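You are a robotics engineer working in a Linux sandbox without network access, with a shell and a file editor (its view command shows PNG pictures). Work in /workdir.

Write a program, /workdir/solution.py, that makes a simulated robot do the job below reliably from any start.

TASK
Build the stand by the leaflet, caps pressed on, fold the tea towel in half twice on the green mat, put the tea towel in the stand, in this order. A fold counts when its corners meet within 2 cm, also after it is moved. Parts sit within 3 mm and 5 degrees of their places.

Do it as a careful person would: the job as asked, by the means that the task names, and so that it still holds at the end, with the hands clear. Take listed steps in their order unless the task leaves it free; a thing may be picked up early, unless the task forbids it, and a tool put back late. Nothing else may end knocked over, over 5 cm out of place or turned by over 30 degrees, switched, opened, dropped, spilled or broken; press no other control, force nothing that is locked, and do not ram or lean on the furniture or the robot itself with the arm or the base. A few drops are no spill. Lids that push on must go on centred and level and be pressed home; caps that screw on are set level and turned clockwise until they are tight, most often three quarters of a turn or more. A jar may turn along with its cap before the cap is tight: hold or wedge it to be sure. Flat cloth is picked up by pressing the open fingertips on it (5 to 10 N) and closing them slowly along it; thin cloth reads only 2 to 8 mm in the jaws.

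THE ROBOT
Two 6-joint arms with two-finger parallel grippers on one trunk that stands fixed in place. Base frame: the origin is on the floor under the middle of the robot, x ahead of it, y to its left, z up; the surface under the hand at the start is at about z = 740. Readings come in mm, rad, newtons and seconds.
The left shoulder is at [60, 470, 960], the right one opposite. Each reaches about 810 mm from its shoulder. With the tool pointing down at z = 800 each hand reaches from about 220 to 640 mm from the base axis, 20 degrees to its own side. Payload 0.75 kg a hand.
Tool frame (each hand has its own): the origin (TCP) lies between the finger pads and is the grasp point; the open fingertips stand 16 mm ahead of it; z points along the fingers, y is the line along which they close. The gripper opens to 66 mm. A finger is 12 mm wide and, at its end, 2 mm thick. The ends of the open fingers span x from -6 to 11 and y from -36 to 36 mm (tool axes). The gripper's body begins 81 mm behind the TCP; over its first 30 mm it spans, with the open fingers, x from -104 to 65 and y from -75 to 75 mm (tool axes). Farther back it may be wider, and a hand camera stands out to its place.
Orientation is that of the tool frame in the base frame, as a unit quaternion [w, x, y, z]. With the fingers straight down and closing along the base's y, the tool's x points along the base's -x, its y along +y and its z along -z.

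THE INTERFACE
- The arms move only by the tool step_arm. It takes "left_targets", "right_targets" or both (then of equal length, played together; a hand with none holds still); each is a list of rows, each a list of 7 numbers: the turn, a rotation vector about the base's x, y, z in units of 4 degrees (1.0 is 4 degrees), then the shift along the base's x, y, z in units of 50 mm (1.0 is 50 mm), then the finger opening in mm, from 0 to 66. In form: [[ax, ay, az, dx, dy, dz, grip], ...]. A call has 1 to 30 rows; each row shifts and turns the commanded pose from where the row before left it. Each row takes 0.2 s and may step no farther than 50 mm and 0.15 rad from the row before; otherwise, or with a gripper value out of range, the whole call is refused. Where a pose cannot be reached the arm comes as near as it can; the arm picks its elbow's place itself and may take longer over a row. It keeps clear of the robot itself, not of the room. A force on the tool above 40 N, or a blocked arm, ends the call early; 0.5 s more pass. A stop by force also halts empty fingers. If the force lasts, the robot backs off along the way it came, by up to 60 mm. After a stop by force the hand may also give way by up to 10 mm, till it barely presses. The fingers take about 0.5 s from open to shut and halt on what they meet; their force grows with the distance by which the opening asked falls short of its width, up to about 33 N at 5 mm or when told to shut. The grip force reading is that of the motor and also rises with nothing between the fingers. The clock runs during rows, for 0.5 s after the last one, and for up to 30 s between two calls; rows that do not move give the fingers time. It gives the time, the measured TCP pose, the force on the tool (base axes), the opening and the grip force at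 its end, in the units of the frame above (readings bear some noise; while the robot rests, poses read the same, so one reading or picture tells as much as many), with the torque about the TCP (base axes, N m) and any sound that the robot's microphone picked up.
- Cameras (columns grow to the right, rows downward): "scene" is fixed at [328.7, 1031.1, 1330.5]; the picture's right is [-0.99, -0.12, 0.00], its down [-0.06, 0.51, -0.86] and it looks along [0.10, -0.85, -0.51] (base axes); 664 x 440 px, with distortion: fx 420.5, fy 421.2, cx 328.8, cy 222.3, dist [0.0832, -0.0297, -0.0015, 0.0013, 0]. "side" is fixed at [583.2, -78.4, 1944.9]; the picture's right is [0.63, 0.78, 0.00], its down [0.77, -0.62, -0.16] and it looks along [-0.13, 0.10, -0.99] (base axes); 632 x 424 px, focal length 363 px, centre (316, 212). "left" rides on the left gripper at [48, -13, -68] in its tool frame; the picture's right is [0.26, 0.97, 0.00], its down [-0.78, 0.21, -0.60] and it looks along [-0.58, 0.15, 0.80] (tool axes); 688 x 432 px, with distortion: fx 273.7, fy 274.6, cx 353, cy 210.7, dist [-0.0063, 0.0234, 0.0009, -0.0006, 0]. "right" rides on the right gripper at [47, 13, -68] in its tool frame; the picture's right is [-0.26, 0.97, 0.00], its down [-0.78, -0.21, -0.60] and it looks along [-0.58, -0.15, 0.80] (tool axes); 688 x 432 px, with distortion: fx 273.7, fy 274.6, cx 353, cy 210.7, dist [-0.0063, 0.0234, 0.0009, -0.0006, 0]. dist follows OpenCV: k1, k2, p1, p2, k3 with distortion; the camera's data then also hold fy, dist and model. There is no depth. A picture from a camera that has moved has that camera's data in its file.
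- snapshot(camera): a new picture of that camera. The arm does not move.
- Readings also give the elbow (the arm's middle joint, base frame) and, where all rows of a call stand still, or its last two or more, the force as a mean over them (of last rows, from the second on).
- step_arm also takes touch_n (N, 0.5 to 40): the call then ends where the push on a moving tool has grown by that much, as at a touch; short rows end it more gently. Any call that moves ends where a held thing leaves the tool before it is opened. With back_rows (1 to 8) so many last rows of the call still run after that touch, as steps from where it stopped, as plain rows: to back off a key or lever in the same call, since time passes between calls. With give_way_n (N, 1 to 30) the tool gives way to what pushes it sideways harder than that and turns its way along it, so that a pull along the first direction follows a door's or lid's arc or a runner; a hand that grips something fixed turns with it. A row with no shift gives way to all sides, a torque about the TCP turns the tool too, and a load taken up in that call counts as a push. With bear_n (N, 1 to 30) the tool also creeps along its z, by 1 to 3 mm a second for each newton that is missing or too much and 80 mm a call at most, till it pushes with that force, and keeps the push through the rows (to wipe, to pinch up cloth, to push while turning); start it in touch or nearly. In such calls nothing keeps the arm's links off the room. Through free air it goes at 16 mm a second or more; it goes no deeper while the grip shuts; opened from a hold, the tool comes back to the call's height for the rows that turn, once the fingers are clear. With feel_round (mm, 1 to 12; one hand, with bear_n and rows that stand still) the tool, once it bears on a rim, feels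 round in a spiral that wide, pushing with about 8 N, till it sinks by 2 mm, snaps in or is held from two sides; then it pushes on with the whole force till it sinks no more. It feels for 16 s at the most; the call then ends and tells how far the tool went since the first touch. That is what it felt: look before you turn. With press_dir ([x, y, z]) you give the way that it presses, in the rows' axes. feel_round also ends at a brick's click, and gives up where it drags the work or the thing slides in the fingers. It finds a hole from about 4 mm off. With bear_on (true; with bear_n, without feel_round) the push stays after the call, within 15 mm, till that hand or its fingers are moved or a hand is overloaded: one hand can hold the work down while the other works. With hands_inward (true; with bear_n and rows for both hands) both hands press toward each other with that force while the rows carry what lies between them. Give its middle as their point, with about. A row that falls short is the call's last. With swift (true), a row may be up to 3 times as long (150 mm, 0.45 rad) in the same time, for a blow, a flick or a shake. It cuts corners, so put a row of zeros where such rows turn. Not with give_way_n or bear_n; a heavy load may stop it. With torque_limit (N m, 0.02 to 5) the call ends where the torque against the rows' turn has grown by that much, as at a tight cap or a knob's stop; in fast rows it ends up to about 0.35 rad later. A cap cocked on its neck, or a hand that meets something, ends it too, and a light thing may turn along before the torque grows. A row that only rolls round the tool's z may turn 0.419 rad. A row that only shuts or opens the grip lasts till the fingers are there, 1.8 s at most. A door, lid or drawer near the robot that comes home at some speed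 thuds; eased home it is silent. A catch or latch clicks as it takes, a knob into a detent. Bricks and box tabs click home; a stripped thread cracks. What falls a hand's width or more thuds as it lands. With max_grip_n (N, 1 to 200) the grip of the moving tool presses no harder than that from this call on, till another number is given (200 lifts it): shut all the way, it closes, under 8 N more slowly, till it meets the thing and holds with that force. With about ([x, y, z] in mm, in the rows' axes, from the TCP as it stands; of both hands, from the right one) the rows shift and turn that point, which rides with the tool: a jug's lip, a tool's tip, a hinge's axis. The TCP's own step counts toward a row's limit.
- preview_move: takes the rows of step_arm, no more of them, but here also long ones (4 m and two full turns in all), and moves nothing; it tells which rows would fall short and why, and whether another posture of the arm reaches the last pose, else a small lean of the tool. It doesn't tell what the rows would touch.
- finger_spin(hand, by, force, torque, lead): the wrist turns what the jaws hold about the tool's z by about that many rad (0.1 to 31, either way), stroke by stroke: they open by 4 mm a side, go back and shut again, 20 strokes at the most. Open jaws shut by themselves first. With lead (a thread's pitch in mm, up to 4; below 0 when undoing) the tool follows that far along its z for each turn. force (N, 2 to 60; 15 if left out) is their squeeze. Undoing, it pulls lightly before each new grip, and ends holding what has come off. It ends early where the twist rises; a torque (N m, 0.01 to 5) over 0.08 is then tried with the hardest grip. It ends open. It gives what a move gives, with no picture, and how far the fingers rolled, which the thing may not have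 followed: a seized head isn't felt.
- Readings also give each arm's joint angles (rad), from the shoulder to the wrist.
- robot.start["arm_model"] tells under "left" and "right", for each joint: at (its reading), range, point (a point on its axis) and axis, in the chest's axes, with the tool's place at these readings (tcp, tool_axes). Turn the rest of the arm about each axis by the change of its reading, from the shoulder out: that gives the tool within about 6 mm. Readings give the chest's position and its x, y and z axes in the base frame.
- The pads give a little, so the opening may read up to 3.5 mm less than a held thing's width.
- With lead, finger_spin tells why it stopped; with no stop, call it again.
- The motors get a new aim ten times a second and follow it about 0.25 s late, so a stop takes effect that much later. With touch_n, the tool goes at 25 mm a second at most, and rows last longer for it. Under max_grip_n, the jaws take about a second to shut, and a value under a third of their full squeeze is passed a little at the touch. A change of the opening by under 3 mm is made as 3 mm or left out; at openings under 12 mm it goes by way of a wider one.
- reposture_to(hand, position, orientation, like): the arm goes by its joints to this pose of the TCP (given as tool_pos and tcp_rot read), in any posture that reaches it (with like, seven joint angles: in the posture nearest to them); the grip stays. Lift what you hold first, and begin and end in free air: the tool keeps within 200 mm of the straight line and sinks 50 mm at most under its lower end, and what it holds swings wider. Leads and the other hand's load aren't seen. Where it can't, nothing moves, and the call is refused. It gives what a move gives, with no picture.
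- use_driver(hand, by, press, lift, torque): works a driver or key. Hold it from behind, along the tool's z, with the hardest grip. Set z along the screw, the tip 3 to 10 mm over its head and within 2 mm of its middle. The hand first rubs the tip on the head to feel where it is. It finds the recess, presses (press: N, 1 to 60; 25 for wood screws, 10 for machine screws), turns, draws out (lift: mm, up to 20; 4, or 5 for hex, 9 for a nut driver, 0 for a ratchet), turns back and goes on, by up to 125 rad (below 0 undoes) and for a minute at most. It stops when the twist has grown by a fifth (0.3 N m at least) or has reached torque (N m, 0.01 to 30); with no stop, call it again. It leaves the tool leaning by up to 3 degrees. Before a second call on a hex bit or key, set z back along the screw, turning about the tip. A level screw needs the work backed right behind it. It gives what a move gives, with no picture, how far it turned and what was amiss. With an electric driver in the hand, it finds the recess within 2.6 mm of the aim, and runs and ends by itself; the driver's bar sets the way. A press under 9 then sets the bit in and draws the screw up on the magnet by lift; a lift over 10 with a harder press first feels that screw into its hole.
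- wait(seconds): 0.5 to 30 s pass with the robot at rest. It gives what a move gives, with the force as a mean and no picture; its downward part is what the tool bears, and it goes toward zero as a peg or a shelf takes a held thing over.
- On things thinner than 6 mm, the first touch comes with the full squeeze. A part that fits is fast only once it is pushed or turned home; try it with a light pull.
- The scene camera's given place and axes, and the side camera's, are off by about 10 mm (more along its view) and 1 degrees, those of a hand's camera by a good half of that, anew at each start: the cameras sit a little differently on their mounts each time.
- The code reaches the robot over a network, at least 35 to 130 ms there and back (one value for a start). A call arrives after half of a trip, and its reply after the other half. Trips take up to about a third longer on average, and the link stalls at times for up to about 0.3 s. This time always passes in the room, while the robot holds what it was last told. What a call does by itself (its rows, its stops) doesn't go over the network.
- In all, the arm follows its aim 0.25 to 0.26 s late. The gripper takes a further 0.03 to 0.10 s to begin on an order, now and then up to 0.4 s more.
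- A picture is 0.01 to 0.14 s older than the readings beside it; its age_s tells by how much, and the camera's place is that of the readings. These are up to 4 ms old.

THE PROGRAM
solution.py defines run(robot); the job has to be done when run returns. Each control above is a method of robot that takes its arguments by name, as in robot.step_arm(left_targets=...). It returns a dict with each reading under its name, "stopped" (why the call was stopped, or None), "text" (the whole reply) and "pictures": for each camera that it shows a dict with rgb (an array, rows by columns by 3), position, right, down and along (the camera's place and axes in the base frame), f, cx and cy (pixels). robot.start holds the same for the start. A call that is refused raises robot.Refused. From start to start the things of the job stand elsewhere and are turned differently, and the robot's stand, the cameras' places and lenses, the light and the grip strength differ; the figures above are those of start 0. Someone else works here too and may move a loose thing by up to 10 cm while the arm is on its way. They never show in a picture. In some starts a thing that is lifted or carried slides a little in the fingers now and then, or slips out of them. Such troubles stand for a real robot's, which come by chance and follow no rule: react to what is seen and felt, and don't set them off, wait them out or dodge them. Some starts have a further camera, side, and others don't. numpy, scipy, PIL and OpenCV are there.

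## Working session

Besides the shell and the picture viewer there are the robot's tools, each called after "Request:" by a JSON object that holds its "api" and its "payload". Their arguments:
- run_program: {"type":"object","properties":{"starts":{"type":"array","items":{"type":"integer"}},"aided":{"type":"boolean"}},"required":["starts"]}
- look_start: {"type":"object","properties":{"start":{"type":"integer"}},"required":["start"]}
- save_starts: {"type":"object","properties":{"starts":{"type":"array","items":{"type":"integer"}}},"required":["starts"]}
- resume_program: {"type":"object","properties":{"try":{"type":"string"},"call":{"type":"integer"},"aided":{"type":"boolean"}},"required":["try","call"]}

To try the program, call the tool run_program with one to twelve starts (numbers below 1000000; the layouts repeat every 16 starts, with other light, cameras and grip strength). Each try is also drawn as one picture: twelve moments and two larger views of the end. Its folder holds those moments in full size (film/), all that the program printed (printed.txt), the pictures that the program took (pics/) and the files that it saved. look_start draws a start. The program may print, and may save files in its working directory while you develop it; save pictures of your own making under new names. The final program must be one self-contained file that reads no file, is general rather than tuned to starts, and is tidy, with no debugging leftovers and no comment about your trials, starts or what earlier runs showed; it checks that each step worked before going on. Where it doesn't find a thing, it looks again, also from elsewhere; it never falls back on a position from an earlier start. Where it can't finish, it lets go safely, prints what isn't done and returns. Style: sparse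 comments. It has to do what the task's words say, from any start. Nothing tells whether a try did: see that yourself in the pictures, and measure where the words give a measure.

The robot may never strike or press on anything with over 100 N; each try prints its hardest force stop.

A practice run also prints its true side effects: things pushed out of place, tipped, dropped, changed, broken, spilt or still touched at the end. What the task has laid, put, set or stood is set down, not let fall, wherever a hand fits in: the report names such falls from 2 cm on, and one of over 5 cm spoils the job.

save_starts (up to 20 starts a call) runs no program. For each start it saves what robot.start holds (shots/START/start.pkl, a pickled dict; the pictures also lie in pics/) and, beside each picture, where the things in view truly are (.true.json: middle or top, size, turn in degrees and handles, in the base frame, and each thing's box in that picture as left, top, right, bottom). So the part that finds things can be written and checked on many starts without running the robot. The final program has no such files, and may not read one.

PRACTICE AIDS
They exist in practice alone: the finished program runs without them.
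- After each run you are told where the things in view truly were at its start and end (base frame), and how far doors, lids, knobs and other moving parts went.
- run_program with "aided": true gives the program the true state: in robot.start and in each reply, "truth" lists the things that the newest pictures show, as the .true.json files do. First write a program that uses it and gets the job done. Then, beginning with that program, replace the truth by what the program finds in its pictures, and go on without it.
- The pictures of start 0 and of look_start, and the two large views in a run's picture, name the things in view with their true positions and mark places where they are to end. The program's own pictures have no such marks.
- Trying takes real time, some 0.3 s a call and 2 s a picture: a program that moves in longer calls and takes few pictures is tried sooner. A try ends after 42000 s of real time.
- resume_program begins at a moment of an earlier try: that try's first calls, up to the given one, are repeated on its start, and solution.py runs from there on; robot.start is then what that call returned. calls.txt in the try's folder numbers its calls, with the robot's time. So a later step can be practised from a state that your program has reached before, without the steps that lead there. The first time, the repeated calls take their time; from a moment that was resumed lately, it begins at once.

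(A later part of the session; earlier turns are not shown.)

```bash
cd /workdir/dev && python3 t60.py laid1,done,jogged0,jogged1 112 && ./sm.sh "JOG|OPEN|CHECKP" 112 | cut -c1-520
```

```text
112_start3    op 3.4   | laid1 L [-3 -5] R [2 2] | done x   2   1   5 y -13  -2 -19 z   2   3  10 w  22 | jogged0 x   1   0   5 y -11   0  -9 z   2   2   6 w  12 | jogged1 x   2   1   6 y -11   3  -1 z   2   2   8 w  14
112_start4    op 2.7   | laid1 L [ -1 -10] R [ 0 -4] | done x   0   6  18 y -12   8 -20 z   2   3  10 w  31 | jogged0 x   0   6  19 y -11   9 -11 z   2   2   8 w  25 | jogged1 x   0   7  18 y -10  11   3 z   2   2   7 w  23
112_start5    op 3.1   | laid1 L [ 3 -7] R [ 3 -2] | done x   3  13  13 y -13 -10 -33 z   2   3  10 w  37 | jogged0 x   2  12  14 y  -7  -1 -25 z   2   4   9 w  30 | jogged1 x   2  12  15 y  -6   1 -20 z   2   4   7 w  26
112_start6    op 2.6   | laid1 L [-5 -5] R [-1  0] | done x  -4   5  11 y -10   5 -14 z   2   2   9 w  21 | jogged0 x  -3   5  11 y  -9   9  -5 z   2   2   5 w  20 | jogged1 x  -4   4  11 y  -8  10   2 z   2   0   5 w  20
112_start7    op 1.7   | laid1 L [ 7 -5] R [7 4] | done x  16   4 -19 y -32  -8 -150 z   2   7  16 w 152 | jogged0 x  16   5 -19 y -32  -8 -150 z   2   6  17 w 152 | jogged1 x  16   5 -19 y -32  -8 -150 z   2   5  17 w 152
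112_start9    op 3.9   | laid1 L [ 1 -3] R [6 6] | done x  -1   2  -2 y  -5   1  -2 z   2   5   7 w   8 | jogged0 x  -1   4  -3 y  -5   3   4 z   2   4   6 w  10
112_start13   op 3.2   | laid1 L [-4 -7] R [-2 -2] | done x  -3   6  10 y -10  -1 -25 z   2   3  11 w  29 | jogged0 x  -4   6  11 y  -9   4 -13 z   2   1  11 w  20
112_start15   op 2.8   | laid1 L [-4 -3] R [5 4] | done x  -1   2  -4 y -13   7 -12 z   2   2   6 w  20 | jogged0 x   0   3  -3 y -13  10  -6 z   2   3   8 w  23 | jogged1 x   0   3  -4 y -12  10   5 z   2   1   6 w  22

== 112_start13
CHECKPOINT fold1 198 t 315.7 | CHECKPOINT smoothed 256 t 397.9 | OPEN [447.71 106.84 741. ] 5.21 0.64 moved [6.28 3. ] | JOG [ 0.67 -0.18 -0.28] -7.53 0.0 |  STOP stopped in row 9 (left hand): the held thing left the tool; the commanded pose is now the measured one [] | JOG [ 1.18 -0.97 -0.01] -17.08 12.8 | OPEN [450.39 119.54 741. ] 3.71 0.7 moved [ 9.12 15.67] | JOG [-1.08 0.49 -0.56] -7.29 0.0 | JOG [-0.21 -2.91 1.92] -17.29 8.4 |  STOP stopped in row 1 (left hand): the held thing left the tool; the commanded po
== 112_start15
CHECKPOINT fold1 179 t 287.4 | CHECKPOINT smoothed 235 t 368.7 | OPEN [473.26 112.55 741. ] -0.35 0.91 moved [4.16 8.2 ] | JOG [-0.66 1.1 0.73] -7.62 0.0 | JOG [-0.37 -0.02 1.21] -17.18 13.0 | OPEN [472.61 120.04 741. ] 1.15 0.91 moved [ 4.05 15.72] | JOG [-0.1 1.36 0.72] -7.4 0.0 | JOG [0.22 1.7 0.6 ] -16.88 11.8 | CHECKPOINT fold2 273 t 417.2 | 
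== 112_start3
CHECKPOINT fold1 201 t 319.7 | CHECKPOINT smoothed 260 t 401.5 | OPEN [401.74 116.81 741. ] 12.27 0.78 moved [-0.81 -6.62] | JOG [-0.55 -1.81 0.18] -7.64 0.0 |  STOP stopped in row 9 (left hand): the held thing left the tool; the commanded pose is now the measured one [] | JOG [-0.04 -3.16 1.33] -17.43 11.8 | OPEN [397.75 131.79 741. ] 16.77 0.57 moved [-3.15 8.71] | JOG [ 0.3 -0.16 0.06] -7.44 0.0 |  STOP stopped in row 9 (left hand): the held thing left the tool; the commanded pose is now the measured one [] | JO
== 112_start4
CHECKPOINT fold1 198 t 324.0 | CHECKPOINT smoothed 254 t 407.9 | OPEN [448.02 142.07 741. ] -2.23 0.61 moved [ 6.36 16.19] | JOG [1.61 0.31 0.28] -7.62 0.0 | JOG [ 2. -0.24 0.74] -17.04 12.8 | OPEN [460.44 148.74 741. ] 0.77 0.6 moved [18.86 22.69] | JOG [-0.05 -0.42 0.27] -7.39 0.0 | JOG [ 0.1 -0.15 0.19] -16.59 11.5 | CHECKPOINT fold2 285 t 449.5 | 
== 112_start5
CHECKPOINT fold1 176 t 283.5 |  STOP stopped in row 19 (right hand): the held thing left the tool; the commanded pose is now the measured one [] | CHECKPOINT smoothed 238 t 367.7 | OPEN [489.64 -1.57 741. ] 5.14 0.65 moved [13.43 2.85] | JOG [-2.18 -2. 1.98] -7.18 40.0 | JOG [-1.84 -1.28 2.31] -16.55 12.5 | OPEN [489.46 5.95 741. ] 5.14 0.83 moved [13.73 10.36] | JOG [0.68 0.31 2.1 ] -7.2 40.0 |  STOP stopped in row 9 (left hand): the held thing left the tool; the commanded pose is now the measured one [] | JOG [ 1
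== 112_start6
CHECKPOINT fold1 181 t 281.2 | CHECKPOINT smoothed 239 t 364.7 | OPEN [450.59 143.11 741. ] -2.28 0.61 moved [16.74 9.06] | JOG [0.54 0.16 0.67] -7.47 0.0 |  STOP stopped in row 9 (left hand): the held thing left the tool; the commanded pose is now the measured one [] | JOG [ 0.64 -0.47 0.6 ] -17.19 12.2 | OPEN [447.35 154.43 741. ] 3.72 0.7 moved [13.35 20.33] | JOG [-1.45 0.48 0.49] -7.24 0.0 |  STOP stopped in row 9 (left hand): the held thing left the tool; the commanded pose is now the measured one [] | JOG [-
== 112_start7
CHECKPOINT fold1 176 t 279.2 | CHECKPOINT smoothed 234 t 359.0 | OPEN [405.74 38.49 741. ] 17.01 0.78 moved [-8.88 2.36] | JOG [ 1.51 0.08 -0.45] -7.35 0.0 | JOG [ 1.29 0.24 -0.11] -17.03 11.9 | OPEN [405.43 37.86 741. ] 18.51 0.76 moved [-9.3 1.79] | JOG [-0.47 0.07 -0.27] -7.56 0.0 | JOG [-0.11 0.22 -0.12] -16.69 11.9 | CHECKPOINT fold2 265 t 399.6 | 
== 112_start9
CHECKPOINT fold1 199 t 314.2 | CHECKPOINT smoothed 258 t 395.5 | OPEN [490.38 61.07 741. ] -1.46 0.84 moved [ 1.41 -3.54] | JOG [-2.07 0.41 1.15] -7.4 7.5 |  STOP stopped in row 9 (left hand): the held thing left the tool; the commanded pose is now the measured one [] | JOG [-1.68 -0.53 1.32] -17.09 12.6 | OPEN [490.87 68.57 741. ] 0.04 0.92 moved [1.91 3.96] | JOG [ 1.57 -0.44 1.42] -7.98 5.0 | JOG [ 1.65 -0.66 1.69] -17.17 13.2 |  STOP stopped in row 3 (left hand): the held thing left the tool; the commanded pose
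```

```bash
cd /workdir/dev && python3 t28.py left,done,jogged 112_start4 112_start5 112_start7 112_start9
```

```text
(no output)
```

View /workdir/view/a.png

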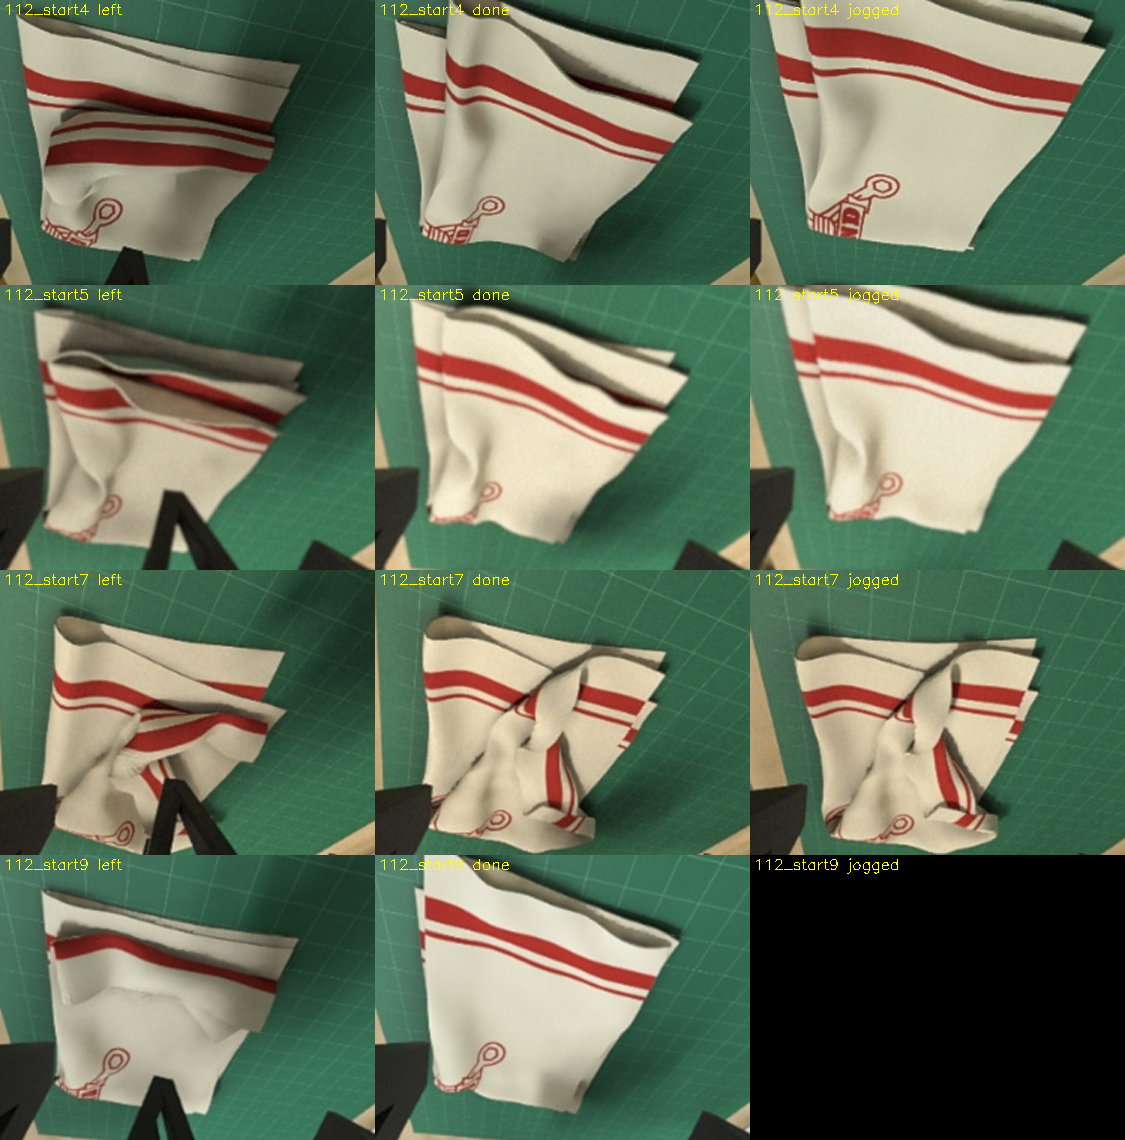

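```bash
cd /workdir/dev && cat > t63.py <<'EOF'
import re,sys,glob,numpy as np
np.set_printoptions(precision=1,suppress=True,linewidth=200)
num=lambda s:np.array([float(x) for x in re.findall(r'-?\d+\.?\d*',s)])
for r in sys.argv[1:]:
  for d in sorted(glob.glob(f'/workdir/runs/{r}*'),key=lambda d:int(d.split('start')[1].split('_')[0])):
    L=open(d+'/log.txt').read().split('\n'); out=d.split('/')[-1].replace('start','').ljust(8)
    def pk(tag):
        P=[l for l in L if re.match(rf'PEEK \d+ {tag} ',l)]
        return np.array(eval(P[-1].split()[3]),int) if P else None
    a,b,c=pk('laid1'),pk('scooped'),pk('done')
    if b is None: continue
    if a is None: a=np.array(eval([l for l in L if re.match(r'PEEK \d+ end ',l)][0].split()[3]),int)
    p=num([l for l in L if l.startswith('PRESSED')][-1]); s=num([l for l in L if l.startswith('SCOOP ')][-1])
    e=num([l for l in L if l.startswith('END right')][-1])
    out+=f" L3-L4 {(a[2]-a[1])[:2]} seen-L4 {e[1]-a[1][1]:3.0f} press {p[:3]} t {p[3]:4.1f} end t {s[0]:3.1f} op {s[1]:4.1f} lag {s[5:8]} moved L4 {b[1]-a[1]} L3 {b[2]-a[2]} L2 {(b[3]-a[3])[1]} L1 {(b[0]-a[0])[1]}"
    if c is not None: out+=f" short {(c[2]-c[1])[1]}"
    print(re.sub(r' +',' ',out))
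EOF
python3 t63.py 105 111 112
```

```text
105_105 L3-L4 [12 9] seen-L4 -6 press [1.3 1.4 1.1] t 1.1 end t -0.1 op 3.0 lag [ 1.2 -13.2 1.4] moved L4 [-27 9 0] L3 [-17 -3 7] L2 -13 L1 -7 short 13
105_109 L3-L4 [2 3] seen-L4 1 press [2.5 0.2 0.5] t 1.2 end t -0.0 op 3.8 lag [ 2.2 -11.9 0.5] moved L4 [-31 21 22] L3 [-17 7 20] L2 -9 L1 -9 short 2
105_114 L3-L4 [6 5] seen-L4 -2 press [-1.2 1.4 0.8] t 0.7 end t -0.1 op 14.3 lag [-1.3 -9.8 0.9] moved L4 [-21 11 5] L3 [-13 3 9] L2 -5 L1 -5 short 5
105_121 L3-L4 [15 13] seen-L4 -4 press [-1.7 0.8 0.7] t 0.8 end t 0.1 op 17.1 lag [-0.1 -8.6 1. ] moved L4 [-10 21 0] L3 [-8 5 10] L2 -6 L1 -4 short 3
105_125 L3-L4 [3 4] seen-L4 2 press [ 1.1 -0.2 0.5] t 1.0 end t -0.1 op 15.7 lag [ 0.9 -10.3 0.6] moved L4 [-30 15 9] L3 [-21 4 11] L2 -6 L1 -6 short 17
105_130 L3-L4 [8 8] seen-L4 -3 press [ 0.7 -1.7 1.3] t 0.1 end t -0.5 op 13.3 lag [ 0.2 -10.8 1.4] moved L4 [-19 12 6] L3 [-13 2 10] L2 -5 L1 -4 short 213
105_137 L3-L4 [2 2] seen-L4 -7 press [0.3 2.3 1.2] t 0.7 end t -0.8 op 15.2 lag [ -0.8 -10.2 1.9] moved L4 [-22 2 0] L3 [-16 6 0] L2 -10 L1 -9 short 142
105_141 L3-L4 [4 5] seen-L4 3 press [3. 0.1 0.7] t 0.2 end t -1.1 op 6.2 lag [ 0.9 -8.7 0.9] moved L4 [-11 18 0] L3 [-26 14 8] L2 -8 L1 -8 short 9
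111_3 L3-L4 [3 3] seen-L4 0 press [-1. -1.1 1.5] t 0.8 end t 2.2 op 16.5 lag [ 0.1 -8.6 1.3] moved L4 [-14 16 0] L3 [-15 11 0] L2 -2 L1 -2 short 42
111_4 L3-L4 [6 0] seen-L4 -6 press [ 0.6 -0.2 -0. ] t 1.0 end t 1.9 op 11.8 lag [ 0.3 -11.1 -0.3] moved L4 [-24 10 0] L3 [-16 5 -2] L2 -8 L1 -6 short 19
111_5 L3-L4 [ 1 -3] seen-L4 0 press [ 0.3 -2. 1.1] t 0.8 end t 2.4 op 11.8 lag [ -0.8 -10.9 0.6] moved L4 [-21 9 1] L3 [-9 10 -2] L2 -4 L1 -4 short 15
111_6 L3-L4 [4 1] seen-L4 -4 press [-0.2 -0.7 0.1] t 0.7 end t 2.0 op 13.3 lag [ 0.7 -10. -0.1] moved L4 [-17 13 8] L3 [-16 5 6] L2 -6 L1 -6 short 100
111_7 L3-L4 [6 3] seen-L4 -1 press [-0.3 -0.6 0.5] t 0.8 end t 2.2 op 13.6 lag [ -0.5 -12.7 0.2] moved L4 [-20 9 6] L3 [-15 3 7] L2 -6 L1 -5 short 99
111_8 L3-L4 [2 6] seen-L4 -5 press [ 0.5 -0.8 0.4] t 0.9 end t 2.3 op 16.2 lag [ 0.7 -10.4 0.1] moved L4 [-14 19 2] L3 [-5 15 21] L2 -4 L1 -4 short -2
111_11 L3-L4 [11 17] seen-L4 -4 press [0.3 0.2 0.2] t 1.1 end t 2.1 op 11.8 lag [ 0.1 -9.8 0.2] moved L4 [-25 18 19] L3 [-10 -2 16] L2 -7 L1 -6 short 17
111_15 L3-L4 [10 7] seen-L4 2 press [-0.8 0.2 -0.2] t 1.0 end t 2.3 op 13.4 lag [ -0.3 -10.7 -0.3] moved L4 [-22 12 1] L3 [-17 -1 6] L2 -8 L1 -7 short 19
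112_3 L3-L4 [2 2] seen-L4 -2 press [-0.1 0.9 1.7] t 1.1 end t 2.1 op 7.1 lag [ 0.5 -11.4 1.8] moved L4 [-23 7 0] L3 [-18 0 -1] L2 -10 L1 -8 short 17
112_4 L3-L4 [ 0 -4] seen-L4 -12 press [-0.5 0.1 0.5] t 1.0 end t 2.1 op 11.5 lag [-0.8 -9. 0. ] moved L4 [-12 10 4] L3 [-9 11 3] L2 -6 L1 -6 short 28
112_5 L3-L4 [ 3 -2] seen-L4 1 press [-1.1 0.4 1. ] t 0.9 end t 2.2 op 7.2 lag [ -0.7 -12.4 1. ] moved L4 [-20 6 0] L3 [-18 2 -2] L2 -10 L1 -7 short 23
112_6 L3-L4 [-1 0] seen-L4 -7 press [ 0.3 1. -0.2] t 1.2 end t 2.0 op 3.0 lag [-1.2 -9.8 -0.6] moved L4 [-22 13 0] L3 [-21 14 0] L2 -11 L1 -9 short 19
112_7 L3-L4 [7 4] seen-L4 -1 press [-1.1 -1.2 0.7] t 0.7 end t 2.2 op 10.9 lag [ -1.4 -11.9 0.2] moved L4 [-20 12 0] L3 [-13 3 0] L2 -4 L1 -3 short 142
112_9 L3-L4 [6 6] seen-L4 -6 press [1. 2.7 0.9] t 1.3 end t 2.4 op 9.3 lag [ -0.4 -10.2 0.9] moved L4 [-35 12 0] L3 [-17 7 0] L2 -10 L1 -8 short 3
112_13 L3-L4 [-2 -2] seen-L4 -1 press [-0.2 -0.9 -0.6] t 0.9 end t 1.9 op 10.4 lag [-1.1 -9.8 -0.7] moved L4 [-14 13 0] L3 [-10 13 1] L2 -5 L1 -4 short 24
112_15 L3-L4 [5 4] seen-L4 -1 press [ 0.4 -0.3 -0.2] t 1.1 end t 2.0 op 3.6 lag [ 0.8 -11.4 -0.1] moved L4 [-24 13 0] L3 [-16 7 -1] L2 -9 L1 -5 short 19
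```

```bash
cd /workdir/dev && BOX=200,20,500,260 COLS=4 python3 t53.py scooped 112_start4 112_start7 112_start9 105_start121 112_start13 111_start8 111_start6 105_start109
```

```text
(no output)
```

View /workdir/view/a.png

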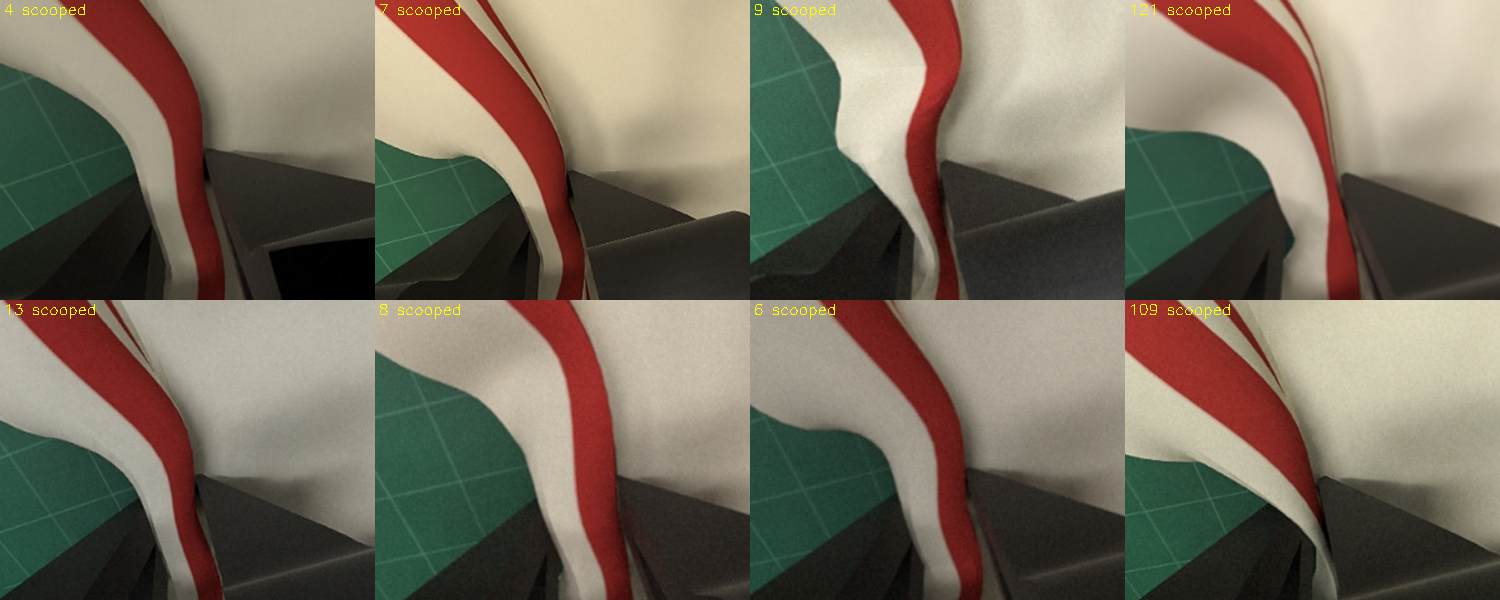

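```bash
cd /workdir && cat > /tmp/p.py <<'EOF'
exec(open('dev/ed.py').read())
sub('src/h_towel.py',
("jog=(33, 13), stop=4,", "jog=(33, 14), stop=4, lifts=(1, 3, 5, 8),"),
("        self.shoot(arm, 'scooped')  #dev\n", """        for height in P['lifts']:
            self.move(arm, raised(poses[-1], height), speed=30)
            self.jaws(arm, 0, 2)
            say('LIFT', height, arm.opening, tips(arm) - apply(poses[-1], TIP * UP)); peek(self, 'lift')  #dev
"""),
("frame([-5, 0, 0], rz(rad(-0.5)))", "frame([-5, 3, 0], rz(rad(-0.8)))"),
("span += 70", "span += 64"))
EOF
python3 /tmp/p.py && cat > dev/e53.py <<'EOF'
FOLD1 = {3: 201, 4: 198, 5: 176, 6: 181, 7: 176, 9: 199, 13: 198, 15: 179}
def run(robot):
    try:
        P.update(eval(open('/workdir/dev/variant.txt').read()).get(run_number(), {}))
        job = restored(Job, robot, 112, FOLD1[start_number()])
        for arm in job.arms: job.aim_at(arm, arm.aim)
        job.jog = lambda: None
        job.fold_across()
    except Exception:
        say(traceback.format_exc())
EOF
echo "{}" > dev/variant.txt; python3 dev/build.py dev/devtools.py dev/e53.py
```

```text
(no output)
```

Request:
{"api": "resume_program", "payload": {"try": "112_start7", "call": 176, "aided": true}}

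```text
start 7: the program ran to its end; ended at 367 s after 70 calls; force stops 0; side effects: none; picture: runs/113_start7/film.png
truly, at the start (base frame, mm): stand middle [449.0, -460.0, 779.0], turned -70.0 degrees; long slat middle [282.0, 308.0, 754.0], turned -89.0 degrees; long slat middle [325.0, 309.0, 754.0], turned -89.0 degrees; long slat middle [368.0, 309.0, 754.0], turned -89.0 degrees; long slat middle [411.0, 310.0, 754.0], turned -89.0 degrees; short slat middle [453.0, 350.0, 754.0], turned -89.0 degrees; short slat middle [496.0, 351.0, 754.0], turned -89.0 degrees; short slat middle [539.0, 351.0, 754.0], turned -89.0 degrees; short slat middle [745.0, 324.0, 745.0], turned -96.0 degrees; price board middle [449.0, -460.0, 778.0], turned -70.0 degrees; dowel cap middle [508.0, 181.0, 758.0], turned -2.0 degrees; dowel cap middle [688.0, 157.0, 749.0], turned 123.0 degrees; tea towel middle [411.0, -118.0, 741.0], its own corners [[320.0, 117.0, 741.0], [229.0, -273.0, 741.0], [496.0, -346.0, 741.0], [588.0, 44.0, 741.0]], 100% lying open; green mat top [435.0, -120.0, 740.0], turned -90.0 degrees; stand top [449.0, -460.0, 752.0], turned -70.0 degrees; slat board middle [432.0, 310.0, 744.0], turned -89.0 degrees
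truly, at the end (base frame, mm): stand middle [449.0, -460.0, 779.0], turned -70.0 degrees; long slat middle [282.0, 308.0, 754.0], turned -89.0 degrees; long slat middle [325.0, 309.0, 754.0], turned -89.0 degrees; long slat middle [368.0, 309.0, 754.0], turned -89.0 degrees; long slat middle [411.0, 310.0, 754.0], turned -89.0 degrees; short slat middle [453.0, 350.0, 754.0], turned -89.0 degrees; short slat middle [496.0, 351.0, 754.0], turned -89.0 degrees; short slat middle [539.0, 351.0, 754.0], turned -89.0 degrees; short slat middle [745.0, 324.0, 745.0], turned -96.0 degrees; price board middle [449.0, -460.0, 778.0], turned -70.0 degrees; dowel cap middle [508.0, 181.0, 758.0], turned -2.0 degrees; dowel cap middle [688.0, 157.0, 749.0], turned 123.0 degrees; tea towel middle [365.0, -93.0, 747.0], its own corners [[410.0, 42.0, 741.0], [346.0, -193.0, 755.0], [393.0, 25.0, 750.0], [425.0, 8.0, 742.0]], 28% lying open; green mat top [435.0, -120.0, 740.0], turned -90.0 degrees; stand top [449.0, -460.0, 752.0], turned -70.0 degrees; slat board middle [432.0, 310.0, 744.0], turned -89.0 degrees
```

```bash
cd /workdir/dev && ./lg.sh "LIFT|PEEK.*(lift|scooped|end)|FAR" 113 | sed 's/gaps.*//' ; python3 t63.py 113; python3 t60.py done 113
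```

```text
== 113_start7
PEEK 181 end [[432,122,741],[417,-276,741],[424,-272,742],[439,117,741]] 
PEEK 187 scooped [[432,120,741],[398,-262,741],[412,-266,745],[438,113,743]] 
LIFT 1 9.9 [-2.22 -6.3   0.68]
PEEK 190 lift [[432,120,741],[397,-257,741],[412,-262,744],[438,113,743]] 
LIFT 3 9.5 [-3.24 -4.33  1.38]
PEEK 193 lift [[432,120,741],[395,-255,741],[410,-260,744],[438,114,743]] 
LIFT 5 9.5 [-3.64 -4.48  2.37]
PEEK 196 lift [[432,120,741],[395,-255,741],[409,-260,743],[438,114,743]] 
LIFT 8 9.2 [-3.92 -4.32  5.37]
PEEK 199 lift [[432,120,741],[395,-255,743],[409,-260,744],[438,114,743]] 
PEEK 204 end [[411,41,741],[358,-313,741],[409,-216,846],[440,2,741]] 
FAR [308.26   4.67   0.  ] 9.89 8.5
113_7 L3-L4 [7 4] seen-L4 -1 press [-1.5 -0.4 0.5] t 0.8 end t 2.5 op 11.2 lag [ -1.4 -10.3 0.2] moved L4 [-19 14 0] L3 [-12 6 3] L2 -4 L1 -2 short 218
113_start7    op 8.5   | done L [ 15 -34] R [ 47 218]
```

```bash
cd /workdir && cat > dev/e54.py <<'EOF'
FOLD1 = {3: 201, 4: 198, 5: 176, 6: 181, 7: 176, 9: 199, 13: 198, 15: 179}
def run(robot):
    try:
        P.update(eval(open('/workdir/dev/variant.txt').read()).get(run_number(), {}))
        self = restored(Job, robot, 112, FOLD1[start_number()])
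        for arm in self.arms: self.aim_at(arm, arm.aim)
        arm = self.right
        near, half = self.measure_end(arm, self.strip @ frame([0, -TOWEL[1], 0], rz(-np.pi / 2)))
        edge = near @ HALF_TURN @ frame([0, -P['across2'], 0]); opening, tilt = P['scoop2'], P['tilt2']
        inward, pin = edge[:3, 0], apply(edge, [opening - P['outside'], 0, 0])
        heading = handy(arm, pin, bearing(edge[:, 1]))
        poses = [frame(pin, spin(np.cross(inward, UP) * rad(angle))) @ tip_pose(ahead * inward, heading, 0)
                 for ahead, angle in np.linspace((-opening / 2, tilt), (P['lag'], 2 * tilt + 1.6), 25)]
        self.travel(arm, raised(poses[0], 50), raised(poses[0], 14), opening=opening)
        self.settle(arm, within=2)
        self.move(arm, poses[0], speed=30)
        push = {arm: -P['force2'] * UP}
        self.move_together({arm: poses[:1] * 3}, speed=0, push=push)
        def log():
            say('STEP', arm.grip, arm.opening, self.reply['right_grasp_force'], tips(arm) - apply(arm.goal, TIP * UP), float(deg(arm.pose[2, 1]))); self.shoot(arm, 'step')
        log()
        for k in range(6):
            self.move_together({arm: poses[1 + 4 * k:5 + 4 * k]}, speed=0, grips={arm: opening * (5 - k) / 6}, push=push); log()
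        for h in (8, 20, 35, 60, 90):
            self.move(arm, shifted(poses[-1], h * UP + 0.3 * h * inward), speed=30); log()
    except Exception:
        say(traceback.format_exc())
EOF
python3 dev/build.py dev/devtools.py dev/e54.py
```

```text
(no output)
```

Request:
{"api": "resume_program", "payload": {"try": "112_start7", "call": 176, "aided": true}}

```text
start 7: the program ran to its end; ended at 306 s after 31 calls; force stops 0; side effects: tea towel is still touched; picture: runs/114_start7/film.png
truly, at the start (base frame, mm): stand middle [449.0, -460.0, 779.0], turned -70.0 degrees; long slat middle [282.0, 308.0, 754.0], turned -89.0 degrees; long slat middle [325.0, 309.0, 754.0], turned -89.0 degrees; long slat middle [368.0, 309.0, 754.0], turned -89.0 degrees; long slat middle [411.0, 310.0, 754.0], turned -89.0 degrees; short slat middle [453.0, 350.0, 754.0], turned -89.0 degrees; short slat middle [496.0, 351.0, 754.0], turned -89.0 degrees; short slat middle [539.0, 351.0, 754.0], turned -89.0 degrees; short slat middle [745.0, 324.0, 745.0], turned -96.0 degrees; price board middle [449.0, -460.0, 778.0], turned -70.0 degrees; dowel cap middle [508.0, 181.0, 758.0], turned -2.0 degrees; dowel cap middle [688.0, 157.0, 749.0], turned 123.0 degrees; tea towel middle [411.0, -118.0, 741.0], its own corners [[320.0, 117.0, 741.0], [229.0, -273.0, 741.0], [496.0, -346.0, 741.0], [588.0, 44.0, 741.0]], 100% lying open; green mat top [435.0, -120.0, 740.0], turned -90.0 degrees; stand top [449.0, -460.0, 752.0], turned -70.0 degrees; slat board middle [432.0, 310.0, 744.0], turned -89.0 degrees
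truly, at the end (base frame, mm): stand middle [449.0, -460.0, 779.0], turned -70.0 degrees; long slat middle [282.0, 308.0, 754.0], turned -89.0 degrees; long slat middle [325.0, 309.0, 754.0], turned -89.0 degrees; long slat middle [368.0, 309.0, 754.0], turned -89.0 degrees; long slat middle [411.0, 310.0, 754.0], turned -89.0 degrees; short slat middle [453.0, 350.0, 754.0], turned -89.0 degrees; short slat middle [496.0, 351.0, 754.0], turned -89.0 degrees; short slat middle [539.0, 351.0, 754.0], turned -89.0 degrees; short slat middle [745.0, 324.0, 745.0], turned -96.0 degrees; price board middle [449.0, -460.0, 778.0], turned -70.0 degrees; dowel cap middle [508.0, 181.0, 758.0], turned -2.0 degrees; dowel cap middle [688.0, 157.0, 749.0], turned 123.0 degrees; tea towel middle [364.0, -69.0, 765.0], its own corners [[433.0, 120.0, 741.0], [397.0, -220.0, 827.0], [406.0, -220.0, 832.0], [439.0, 113.0, 742.0]], 43% lying open; green mat top [435.0, -120.0, 740.0], turned -90.0 degrees; stand top [449.0, -460.0, 752.0], turned -70.0 degrees; slat board middle [432.0, 310.0, 744.0], turned -89.0 degrees
```

```bash
cd /workdir/dev && ./lg.sh "STEP" 114; ALL=1 BOX=130,10,560,270 COLS=4 python3 t53.py step 114_start7
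```

```text
== 114_start7
STEP 64.0 64.9 0.0 [-1.45  0.65  0.47] 0.94
STEP 53.33 53.0 0.1 [-1.07  0.08  0.57] 1.28
STEP 42.67 41.1 0.1 [-1.39  0.64  0.68] 1.74
STEP 32.0 30.9 1.1 [-1.4  -0.07  0.43] 1.96
STEP 21.33 21.1 1.2 [-1.63 -1.09  0.43] 2.07
STEP 10.67 13.6 11.5 [-1.77 -6.3   0.37] 2.3
STEP 0.0 11.2 20.4 [ -1.26 -10.95   0.42] 2.17
STEP 0.0 3.1 20.1 [-1.17  1.24  0.6 ] 2.98
STEP 0.0 3.1 19.8 [ 0.37  0.24 -0.47] 2.98
STEP 0.0 3.1 19.9 [-0.41 -0.19 -0.66] 2.97
STEP 0.0 3.1 19.9 [-0.9  -0.18 -0.31] 2.85
STEP 0.0 3.1 20.2 [-1.03  0.08 -0.18] 2.84
```

View /workdir/view/a.png

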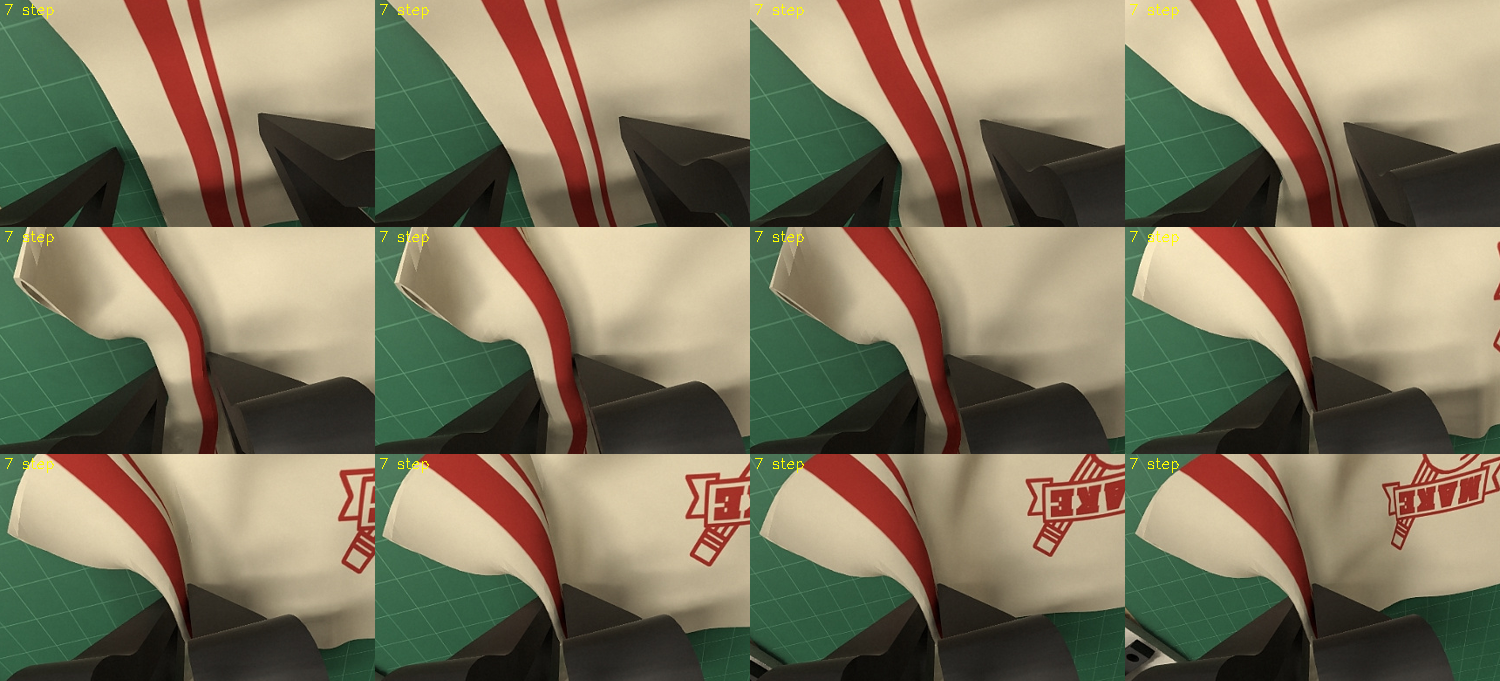

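```bash
cd /workdir && cat > dev/e55.py <<'EOF'
TRIALS = dict(
    O=dict(switch=0),
    A=dict(switch=30, mode='free', up=3, drift=0),
    B=dict(switch=36, mode='roll', up=4),
    C=dict(switch=30, mode='free', up=3, drift=-0.5),
    D=dict(switch=24, mode='free', up=2, drift=0, opening=66, outside=4))
def trial(self, arm, edge, name, switch, mode=None, up=0, drift=0, opening=64, outside=6, tilt=0.8, force=10, rate=2.4):
    inward, pin = edge[:3, 0], apply(edge, [opening - outside, 0, 0])
    heading = handy(arm, pin, bearing(edge[:, 1])); axis = np.cross(inward, UP)
    pitch = max(least_pitch(arm, spot, heading) for spot in (pin, edge[:3, 3]))
    poses = [frame(pin, spin(axis * rad(tilt + 2.4 * (1 - w / opening)))) @ tip_pose(-w / 2 * inward, heading, pitch) for w in np.linspace(opening, switch, int((opening - switch) / rate))]
    before = peek(self, 'x')
    self.travel(arm, raised(poses[0], 50), raised(poses[0], 14), opening=opening)
    self.settle(arm, within=2)
    self.move(arm, poses[0], speed=30)
    push = {arm: -force * UP}
    self.move_together({arm: poses[:1] * 3}, speed=0, push=push)
    self.move_together({arm: poses[1:]}, speed=0, grips={arm: switch}, push=push)
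    last = poses[-1]
    if mode == 'free':
        self.move_together({arm: [raised(last, up)] * 2}, speed=0)
        path = [shifted(last, up * UP + drift * d * inward) for d in np.linspace(0, switch, 9)[1:]]
        self.move_together({arm: path}, speed=0, grips={arm: 0}); last = raised(path[-1], -up)
    if mode == 'roll':
        stop = pin - switch * inward - UP
        path = [frame(stop, spin(axis * min(up / (w + 2), 0.2))) @ tip_pose(w / 2 * inward, heading, pitch) for w in np.linspace(switch, 0, 13)]
        self.move_together({arm: path[:1] * 2}, speed=0, push={arm: -5 * UP})
        self.move_together({arm: path[1:]}, speed=0, grips={arm: 0}, push={arm: -5 * UP}); last = tip_pose(stop + UP, heading, pitch)
    shut = self.jaws(arm, 0, 2)
    self.shoot(arm, 'shut' + name)
    self.move(arm, raised(last, 15), speed=60)
    top = tip_pose(pin + 25 * inward + 85 * UP, heading, pitch)
    self.move(arm, top, speed=80)
    c = peek(self, 'x')
    say('TRIAL', name, 'shut', shut, arm.opening, 'before', (before[2] - before[1]), 'up', c[2] - c[1], 'z', c[2][2] - 741)
    down = tip_pose(pin, heading, pitch)
    self.move(arm, raised(down, 30), raised(down, 10), speed=60)
    self.move(arm, raised(down, 1), speed=30)
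    self.move_together({arm: [shifted(down, -d * inward) for d in np.linspace(0, 36, 10)]}, speed=0, grips={arm: 66}, push={arm: -4 * UP})
    self.move(arm, shifted(down, -36 * inward + 14 * UP), shifted(down, -60 * inward + 14 * UP), shifted(down, -60 * inward + 60 * UP), speed=50)
def run(robot):
    try:
        job = Job(robot)
        job.prepare(); job.make_room()
        job.fold_lengthwise(); checkpoint(job, 'fold1')
        near, names = job.strip @ frame([0, -TOWEL[1], 0], rz(-np.pi / 2)), list(TRIALS)
        for k in range(10):
            name = names[(k + start_number()) % len(names)]
            near, half = job.measure_end(job.right, near)
            try:
                trial(job, job.right, near @ HALF_TURN @ frame([0, -8, 0]), name, **TRIALS[name])
            except Trouble as t:
                say('TRIAL', name, t); job.jaws(job.right, 60); job.free_hands()
    except Exception:
        say(traceback.format_exc())
EOF
python3 dev/build.py dev/devtools.py dev/e55.py
```

```text
(no output)
```

Request:
{"api": "run_program", "payload": {"starts": [4,6,7,13], "aided": true}}

```text
start 4: the program ran to its end; ended at 458 s after 290 calls; force stops 0; side effects: none; picture: runs/115_start4/film.png
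truly, at the start (base frame, mm): stand middle [430.0, -313.0, 779.0], turned -94.0 degrees; long slat middle [283.0, 462.0, 754.0], turned -87.0 degrees; long slat middle [326.0, 464.0, 754.0], turned -87.0 degrees; long slat middle [368.0, 467.0, 754.0], turned -87.0 degrees; long slat middle [411.0, 469.0, 754.0], turned -87.0 degrees; short slat middle [452.0, 511.0, 754.0], turned -87.0 degrees; short slat middle [494.0, 514.0, 754.0], turned -87.0 degrees; short slat middle [537.0, 516.0, 754.0], turned -87.0 degrees; short slat middle [580.0, 518.0, 754.0], turned -87.0 degrees; price board middle [430.0, -313.0, 778.0], turned -94.0 degrees; dowel cap middle [518.0, 356.0, 758.0], turned 86.0 degrees; dowel cap middle [741.0, 383.0, 749.0], turned -113.0 degrees; tea towel middle [420.0, 69.0, 741.0], its own corners [[259.0, 263.0, 741.0], [296.0, -135.0, 741.0], [572.0, -121.0, 741.0], [535.0, 279.0, 741.0]], 100% lying open; green mat top [435.0, 30.0, 740.0], turned -90.0 degrees; stand top [430.0, -313.0, 752.0], turned -94.0 degrees; slat board middle [433.0, 470.0, 744.0], turned -87.0 degrees
truly, at the end (base frame, mm): stand middle [430.0, -313.0, 779.0], turned -94.0 degrees; long slat middle [283.0, 462.0, 754.0], turned -87.0 degrees; long slat middle [326.0, 464.0, 754.0], turned -87.0 degrees; long slat middle [368.0, 467.0, 754.0], turned -87.0 degrees; long slat middle [411.0, 469.0, 754.0], turned -87.0 degrees; short slat middle [452.0, 511.0, 754.0], turned -87.0 degrees; short slat middle [494.0, 514.0, 754.0], turned -87.0 degrees; short slat middle [537.0, 516.0, 754.0], turned -87.0 degrees; short slat middle [580.0, 518.0, 754.0], turned -87.0 degrees; price board middle [430.0, -313.0, 778.0], turned -94.0 degrees; dowel cap middle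 [518.0, 356.0, 758.0], turned 86.0 degrees; dowel cap middle [741.0, 383.0, 749.0], turned -113.0 degrees; tea towel middle [357.0, 24.0, 744.0], its own corners [[426.0, 226.0, 741.0], [396.0, -90.0, 753.0], [404.0, -95.0, 741.0], [424.0, 209.0, 743.0]], 46% lying open; green mat top [435.0, 30.0, 740.0], turned -90.0 degrees; stand top [430.0, -313.0, 752.0], turned -94.0 degrees; slat board middle [433.0, 470.0, 744.0], turned -87.0 degrees

start 6: the program ran to its end; ended at 353 s after 231 calls; force stops 0; side effects: none; picture: runs/115_start6/film.png
truly, at the start (base frame, mm): stand middle [431.0, -323.0, 779.0], turned -76.0 degrees; long slat middle [296.0, 456.0, 754.0], turned -89.0 degrees; long slat middle [339.0, 457.0, 754.0], turned -89.0 degrees; long slat middle [382.0, 378.0, 754.0], turned 90.0 degrees; long slat middle [424.0, 458.0, 754.0], turned -89.0 degrees; short slat middle [467.0, 499.0, 754.0], turned -89.0 degrees; short slat middle [513.0, 545.0, 754.0], turned 90.0 degrees; short slat middle [552.0, 500.0, 754.0], turned -89.0 degrees; short slat middle [674.0, 524.0, 745.0], turned 80.0 degrees; price board middle [431.0, -323.0, 778.0], turned -76.0 degrees; dowel cap middle [503.0, 283.0, 751.0], turned 13.0 degrees; dowel cap middle [606.0, 349.0, 758.0], turned -93.0 degrees; tea towel middle [361.0, 25.0, 740.0], its own corners [[247.0, 251.0, 741.0], [213.0, -147.0, 708.0], [467.0, -194.0, 741.0], [520.0, 204.0, 741.0]], 100% lying open; green mat top [435.0, 30.0, 740.0], turned -90.0 degrees; stand top [431.0, -323.0, 752.0], turned -76.0 degrees
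truly, at the end (base frame, mm): stand middle [431.0, -323.0, 779.0], turned -76.0 degrees; long slat middle [296.0, 456.0, 754.0], turned -89.0 degrees; long slat middle [339.0, 457.0, 754.0], turned -89.0 degrees; long slat middle [378.0, 410.0, 754.0], turned 92.0 degrees; long slat middle [424.0, 458.0, 754.0], turned -89.0 degrees; short slat middle [467.0, 499.0, 754.0], turned -89.0 degrees; short slat middle [513.0, 545.0, 754.0], turned 90.0 degrees; short slat middle [552.0, 500.0, 754.0], turned -89.0 degrees; short slat middle [674.0, 524.0, 745.0], turned 80.0 degrees; price board middle [431.0, -323.0, 778.0], turned -76.0 degrees; dowel cap middle [503.0, 283.0, 751.0], turned 13.0 degrees; dowel cap middle [606.0, 349.0, 758.0], turned -93.0 degrees; tea towel middle [343.0, -13.0, 746.0], its own corners [[418.0, 174.0, 741.0], [392.0, -133.0, 765.0], [406.0, -105.0, 741.0], [407.0, 167.0, 743.0]], 43% lying open; green mat top [435.0, 30.0, 740.0], turned -90.0 degrees; stand top [431.0, -323.0, 752.0], turned -76.0 degrees; slat board middle [446.0, 459.0, 744.0], turned -89.0 degrees

start 7: the program ran to its end; ended at 314 s after 203 calls; force stops 0; side effects: none; picture: runs/115_start7/film.png
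truly, at the start (base frame, mm): stand middle [449.0, -460.0, 779.0], turned -70.0 degrees; long slat middle [282.0, 308.0, 754.0], turned -89.0 degrees; long slat middle [325.0, 309.0, 754.0], turned -89.0 degrees; long slat middle [368.0, 309.0, 754.0], turned -89.0 degrees; long slat middle [411.0, 310.0, 754.0], turned -89.0 degrees; short slat middle [453.0, 350.0, 754.0], turned -89.0 degrees; short slat middle [496.0, 351.0, 754.0], turned -89.0 degrees; short slat middle [539.0, 351.0, 754.0], turned -89.0 degrees; short slat middle [745.0, 324.0, 745.0], turned -96.0 degrees; price board middle [449.0, -460.0, 778.0], turned -70.0 degrees; dowel cap middle [508.0, 181.0, 758.0], turned -2.0 degrees; dowel cap middle [688.0, 157.0, 749.0], turned 123.0 degrees; tea towel middle [411.0, -118.0, 741.0], its own corners [[320.0, 117.0, 741.0], [229.0, -273.0, 741.0], [496.0, -346.0, 741.0], [588.0, 44.0, 741.0]], 100% lying open; green mat top [435.0, -120.0, 740.0], turned -90.0 degrees; stand top [449.0, -460.0, 752.0], turned -70.0 degrees; slat board middle [432.0, 310.0, 744.0], turned -89.0 degrees
truly, at the end (base frame, mm): stand middle [449.0, -460.0, 779.0], turned -70.0 degrees; long slat middle [282.0, 308.0, 754.0], turned -89.0 degrees; long slat middle [325.0, 309.0, 754.0], turned -89.0 degrees; long slat middle [368.0, 309.0, 754.0], turned -89.0 degrees; long slat middle [411.0, 310.0, 754.0], turned -89.0 degrees; short slat middle [453.0, 350.0, 754.0], turned -89.0 degrees; short slat middle [496.0, 351.0, 754.0], turned -89.0 degrees; short slat middle [539.0, 351.0, 754.0], turned -89.0 degrees; short slat middle [745.0, 324.0, 745.0], turned -96.0 degrees; price board middle [449.0, -460.0, 778.0], turned -70.0 degrees; dowel cap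 middle [508.0, 181.0, 758.0], turned -2.0 degrees; dowel cap middle [688.0, 157.0, 749.0], turned 123.0 degrees; tea towel middle [359.0, -98.0, 745.0], its own corners [[430.0, 102.0, 741.0], [391.0, -286.0, 741.0], [415.0, -260.0, 747.0], [436.0, 88.0, 742.0]], 48% lying open; green mat top [435.0, -120.0, 740.0], turned -90.0 degrees; stand top [449.0, -460.0, 752.0], turned -70.0 degrees; slat board middle [432.0, 310.0, 744.0], turned -89.0 degrees

start 13: the program ran to its end; ended at 604 s after 407 calls; force stops 0; side effects: none; picture: runs/115_start13/film.png
truly, at the start (base frame, mm): stand middle [410.0, -343.0, 779.0], turned -89.0 degrees; long slat middle [281.0, 477.0, 754.0], turned -93.0 degrees; long slat middle [324.0, 475.0, 754.0], turned -93.0 degrees; long slat middle [367.0, 472.0, 754.0], turned -93.0 degrees; long slat middle [409.0, 470.0, 754.0], turned -93.0 degrees; short slat middle [746.0, 437.0, 745.0], turned 68.0 degrees; short slat middle [497.0, 506.0, 754.0], turned -93.0 degrees; short slat middle [539.0, 504.0, 754.0], turned -93.0 degrees; short slat middle [582.0, 502.0, 754.0], turned -93.0 degrees; price board middle [410.0, -343.0, 778.0], turned -89.0 degrees; dowel cap middle [452.0, 323.0, 758.0], turned -36.0 degrees; dowel cap middle [568.0, 324.0, 758.0], turned 119.0 degrees; tea towel middle [412.0, -16.0, 741.0], its own corners [[233.0, 162.0, 741.0], [308.0, -231.0, 742.0], [582.0, -190.0, 741.0], [507.0, 205.0, 741.0]], 100% lying open; green mat top [435.0, 30.0, 740.0], turned -90.0 degrees; stand top [410.0, -343.0, 752.0], turned -89.0 degrees; slat board middle [431.0, 469.0, 744.0], turned -93.0 degrees
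truly, at the end (base frame, mm): stand middle [410.0, -343.0, 779.0], turned -89.0 degrees; long slat middle [281.0, 477.0, 754.0], turned -93.0 degrees; long slat middle [324.0, 475.0, 754.0], turned -93.0 degrees; long slat middle [367.0, 472.0, 754.0], turned -93.0 degrees; long slat middle [409.0, 470.0, 754.0], turned -93.0 degrees; short slat middle [746.0, 437.0, 745.0], turned 68.0 degrees; short slat middle [497.0, 506.0, 754.0], turned -93.0 degrees; short slat middle [539.0, 504.0, 754.0], turned -93.0 degrees; short slat middle [582.0, 502.0, 754.0], turned -93.0 degrees; price board middle [410.0, -343.0, 778.0], turned -89.0 degrees; dowel cap middle [452.0, 323.0, 758.0], turned -36.0 degrees; dowel cap middle [568.0, 324.0, 758.0], turned 119.0 degrees; tea towel middle [351.0, -99.0, 748.0], its own corners [[401.0, 95.0, 741.0], [392.0, -187.0, 762.0], [397.0, -147.0, 753.0], [406.0, 66.0, 743.0]], 38% lying open; green mat top [435.0, 30.0, 740.0], turned -90.0 degrees; stand top [410.0, -343.0, 752.0], turned -89.0 degrees; slat board middle [431.0, 469.0, 744.0], turned -93.0 degrees
```

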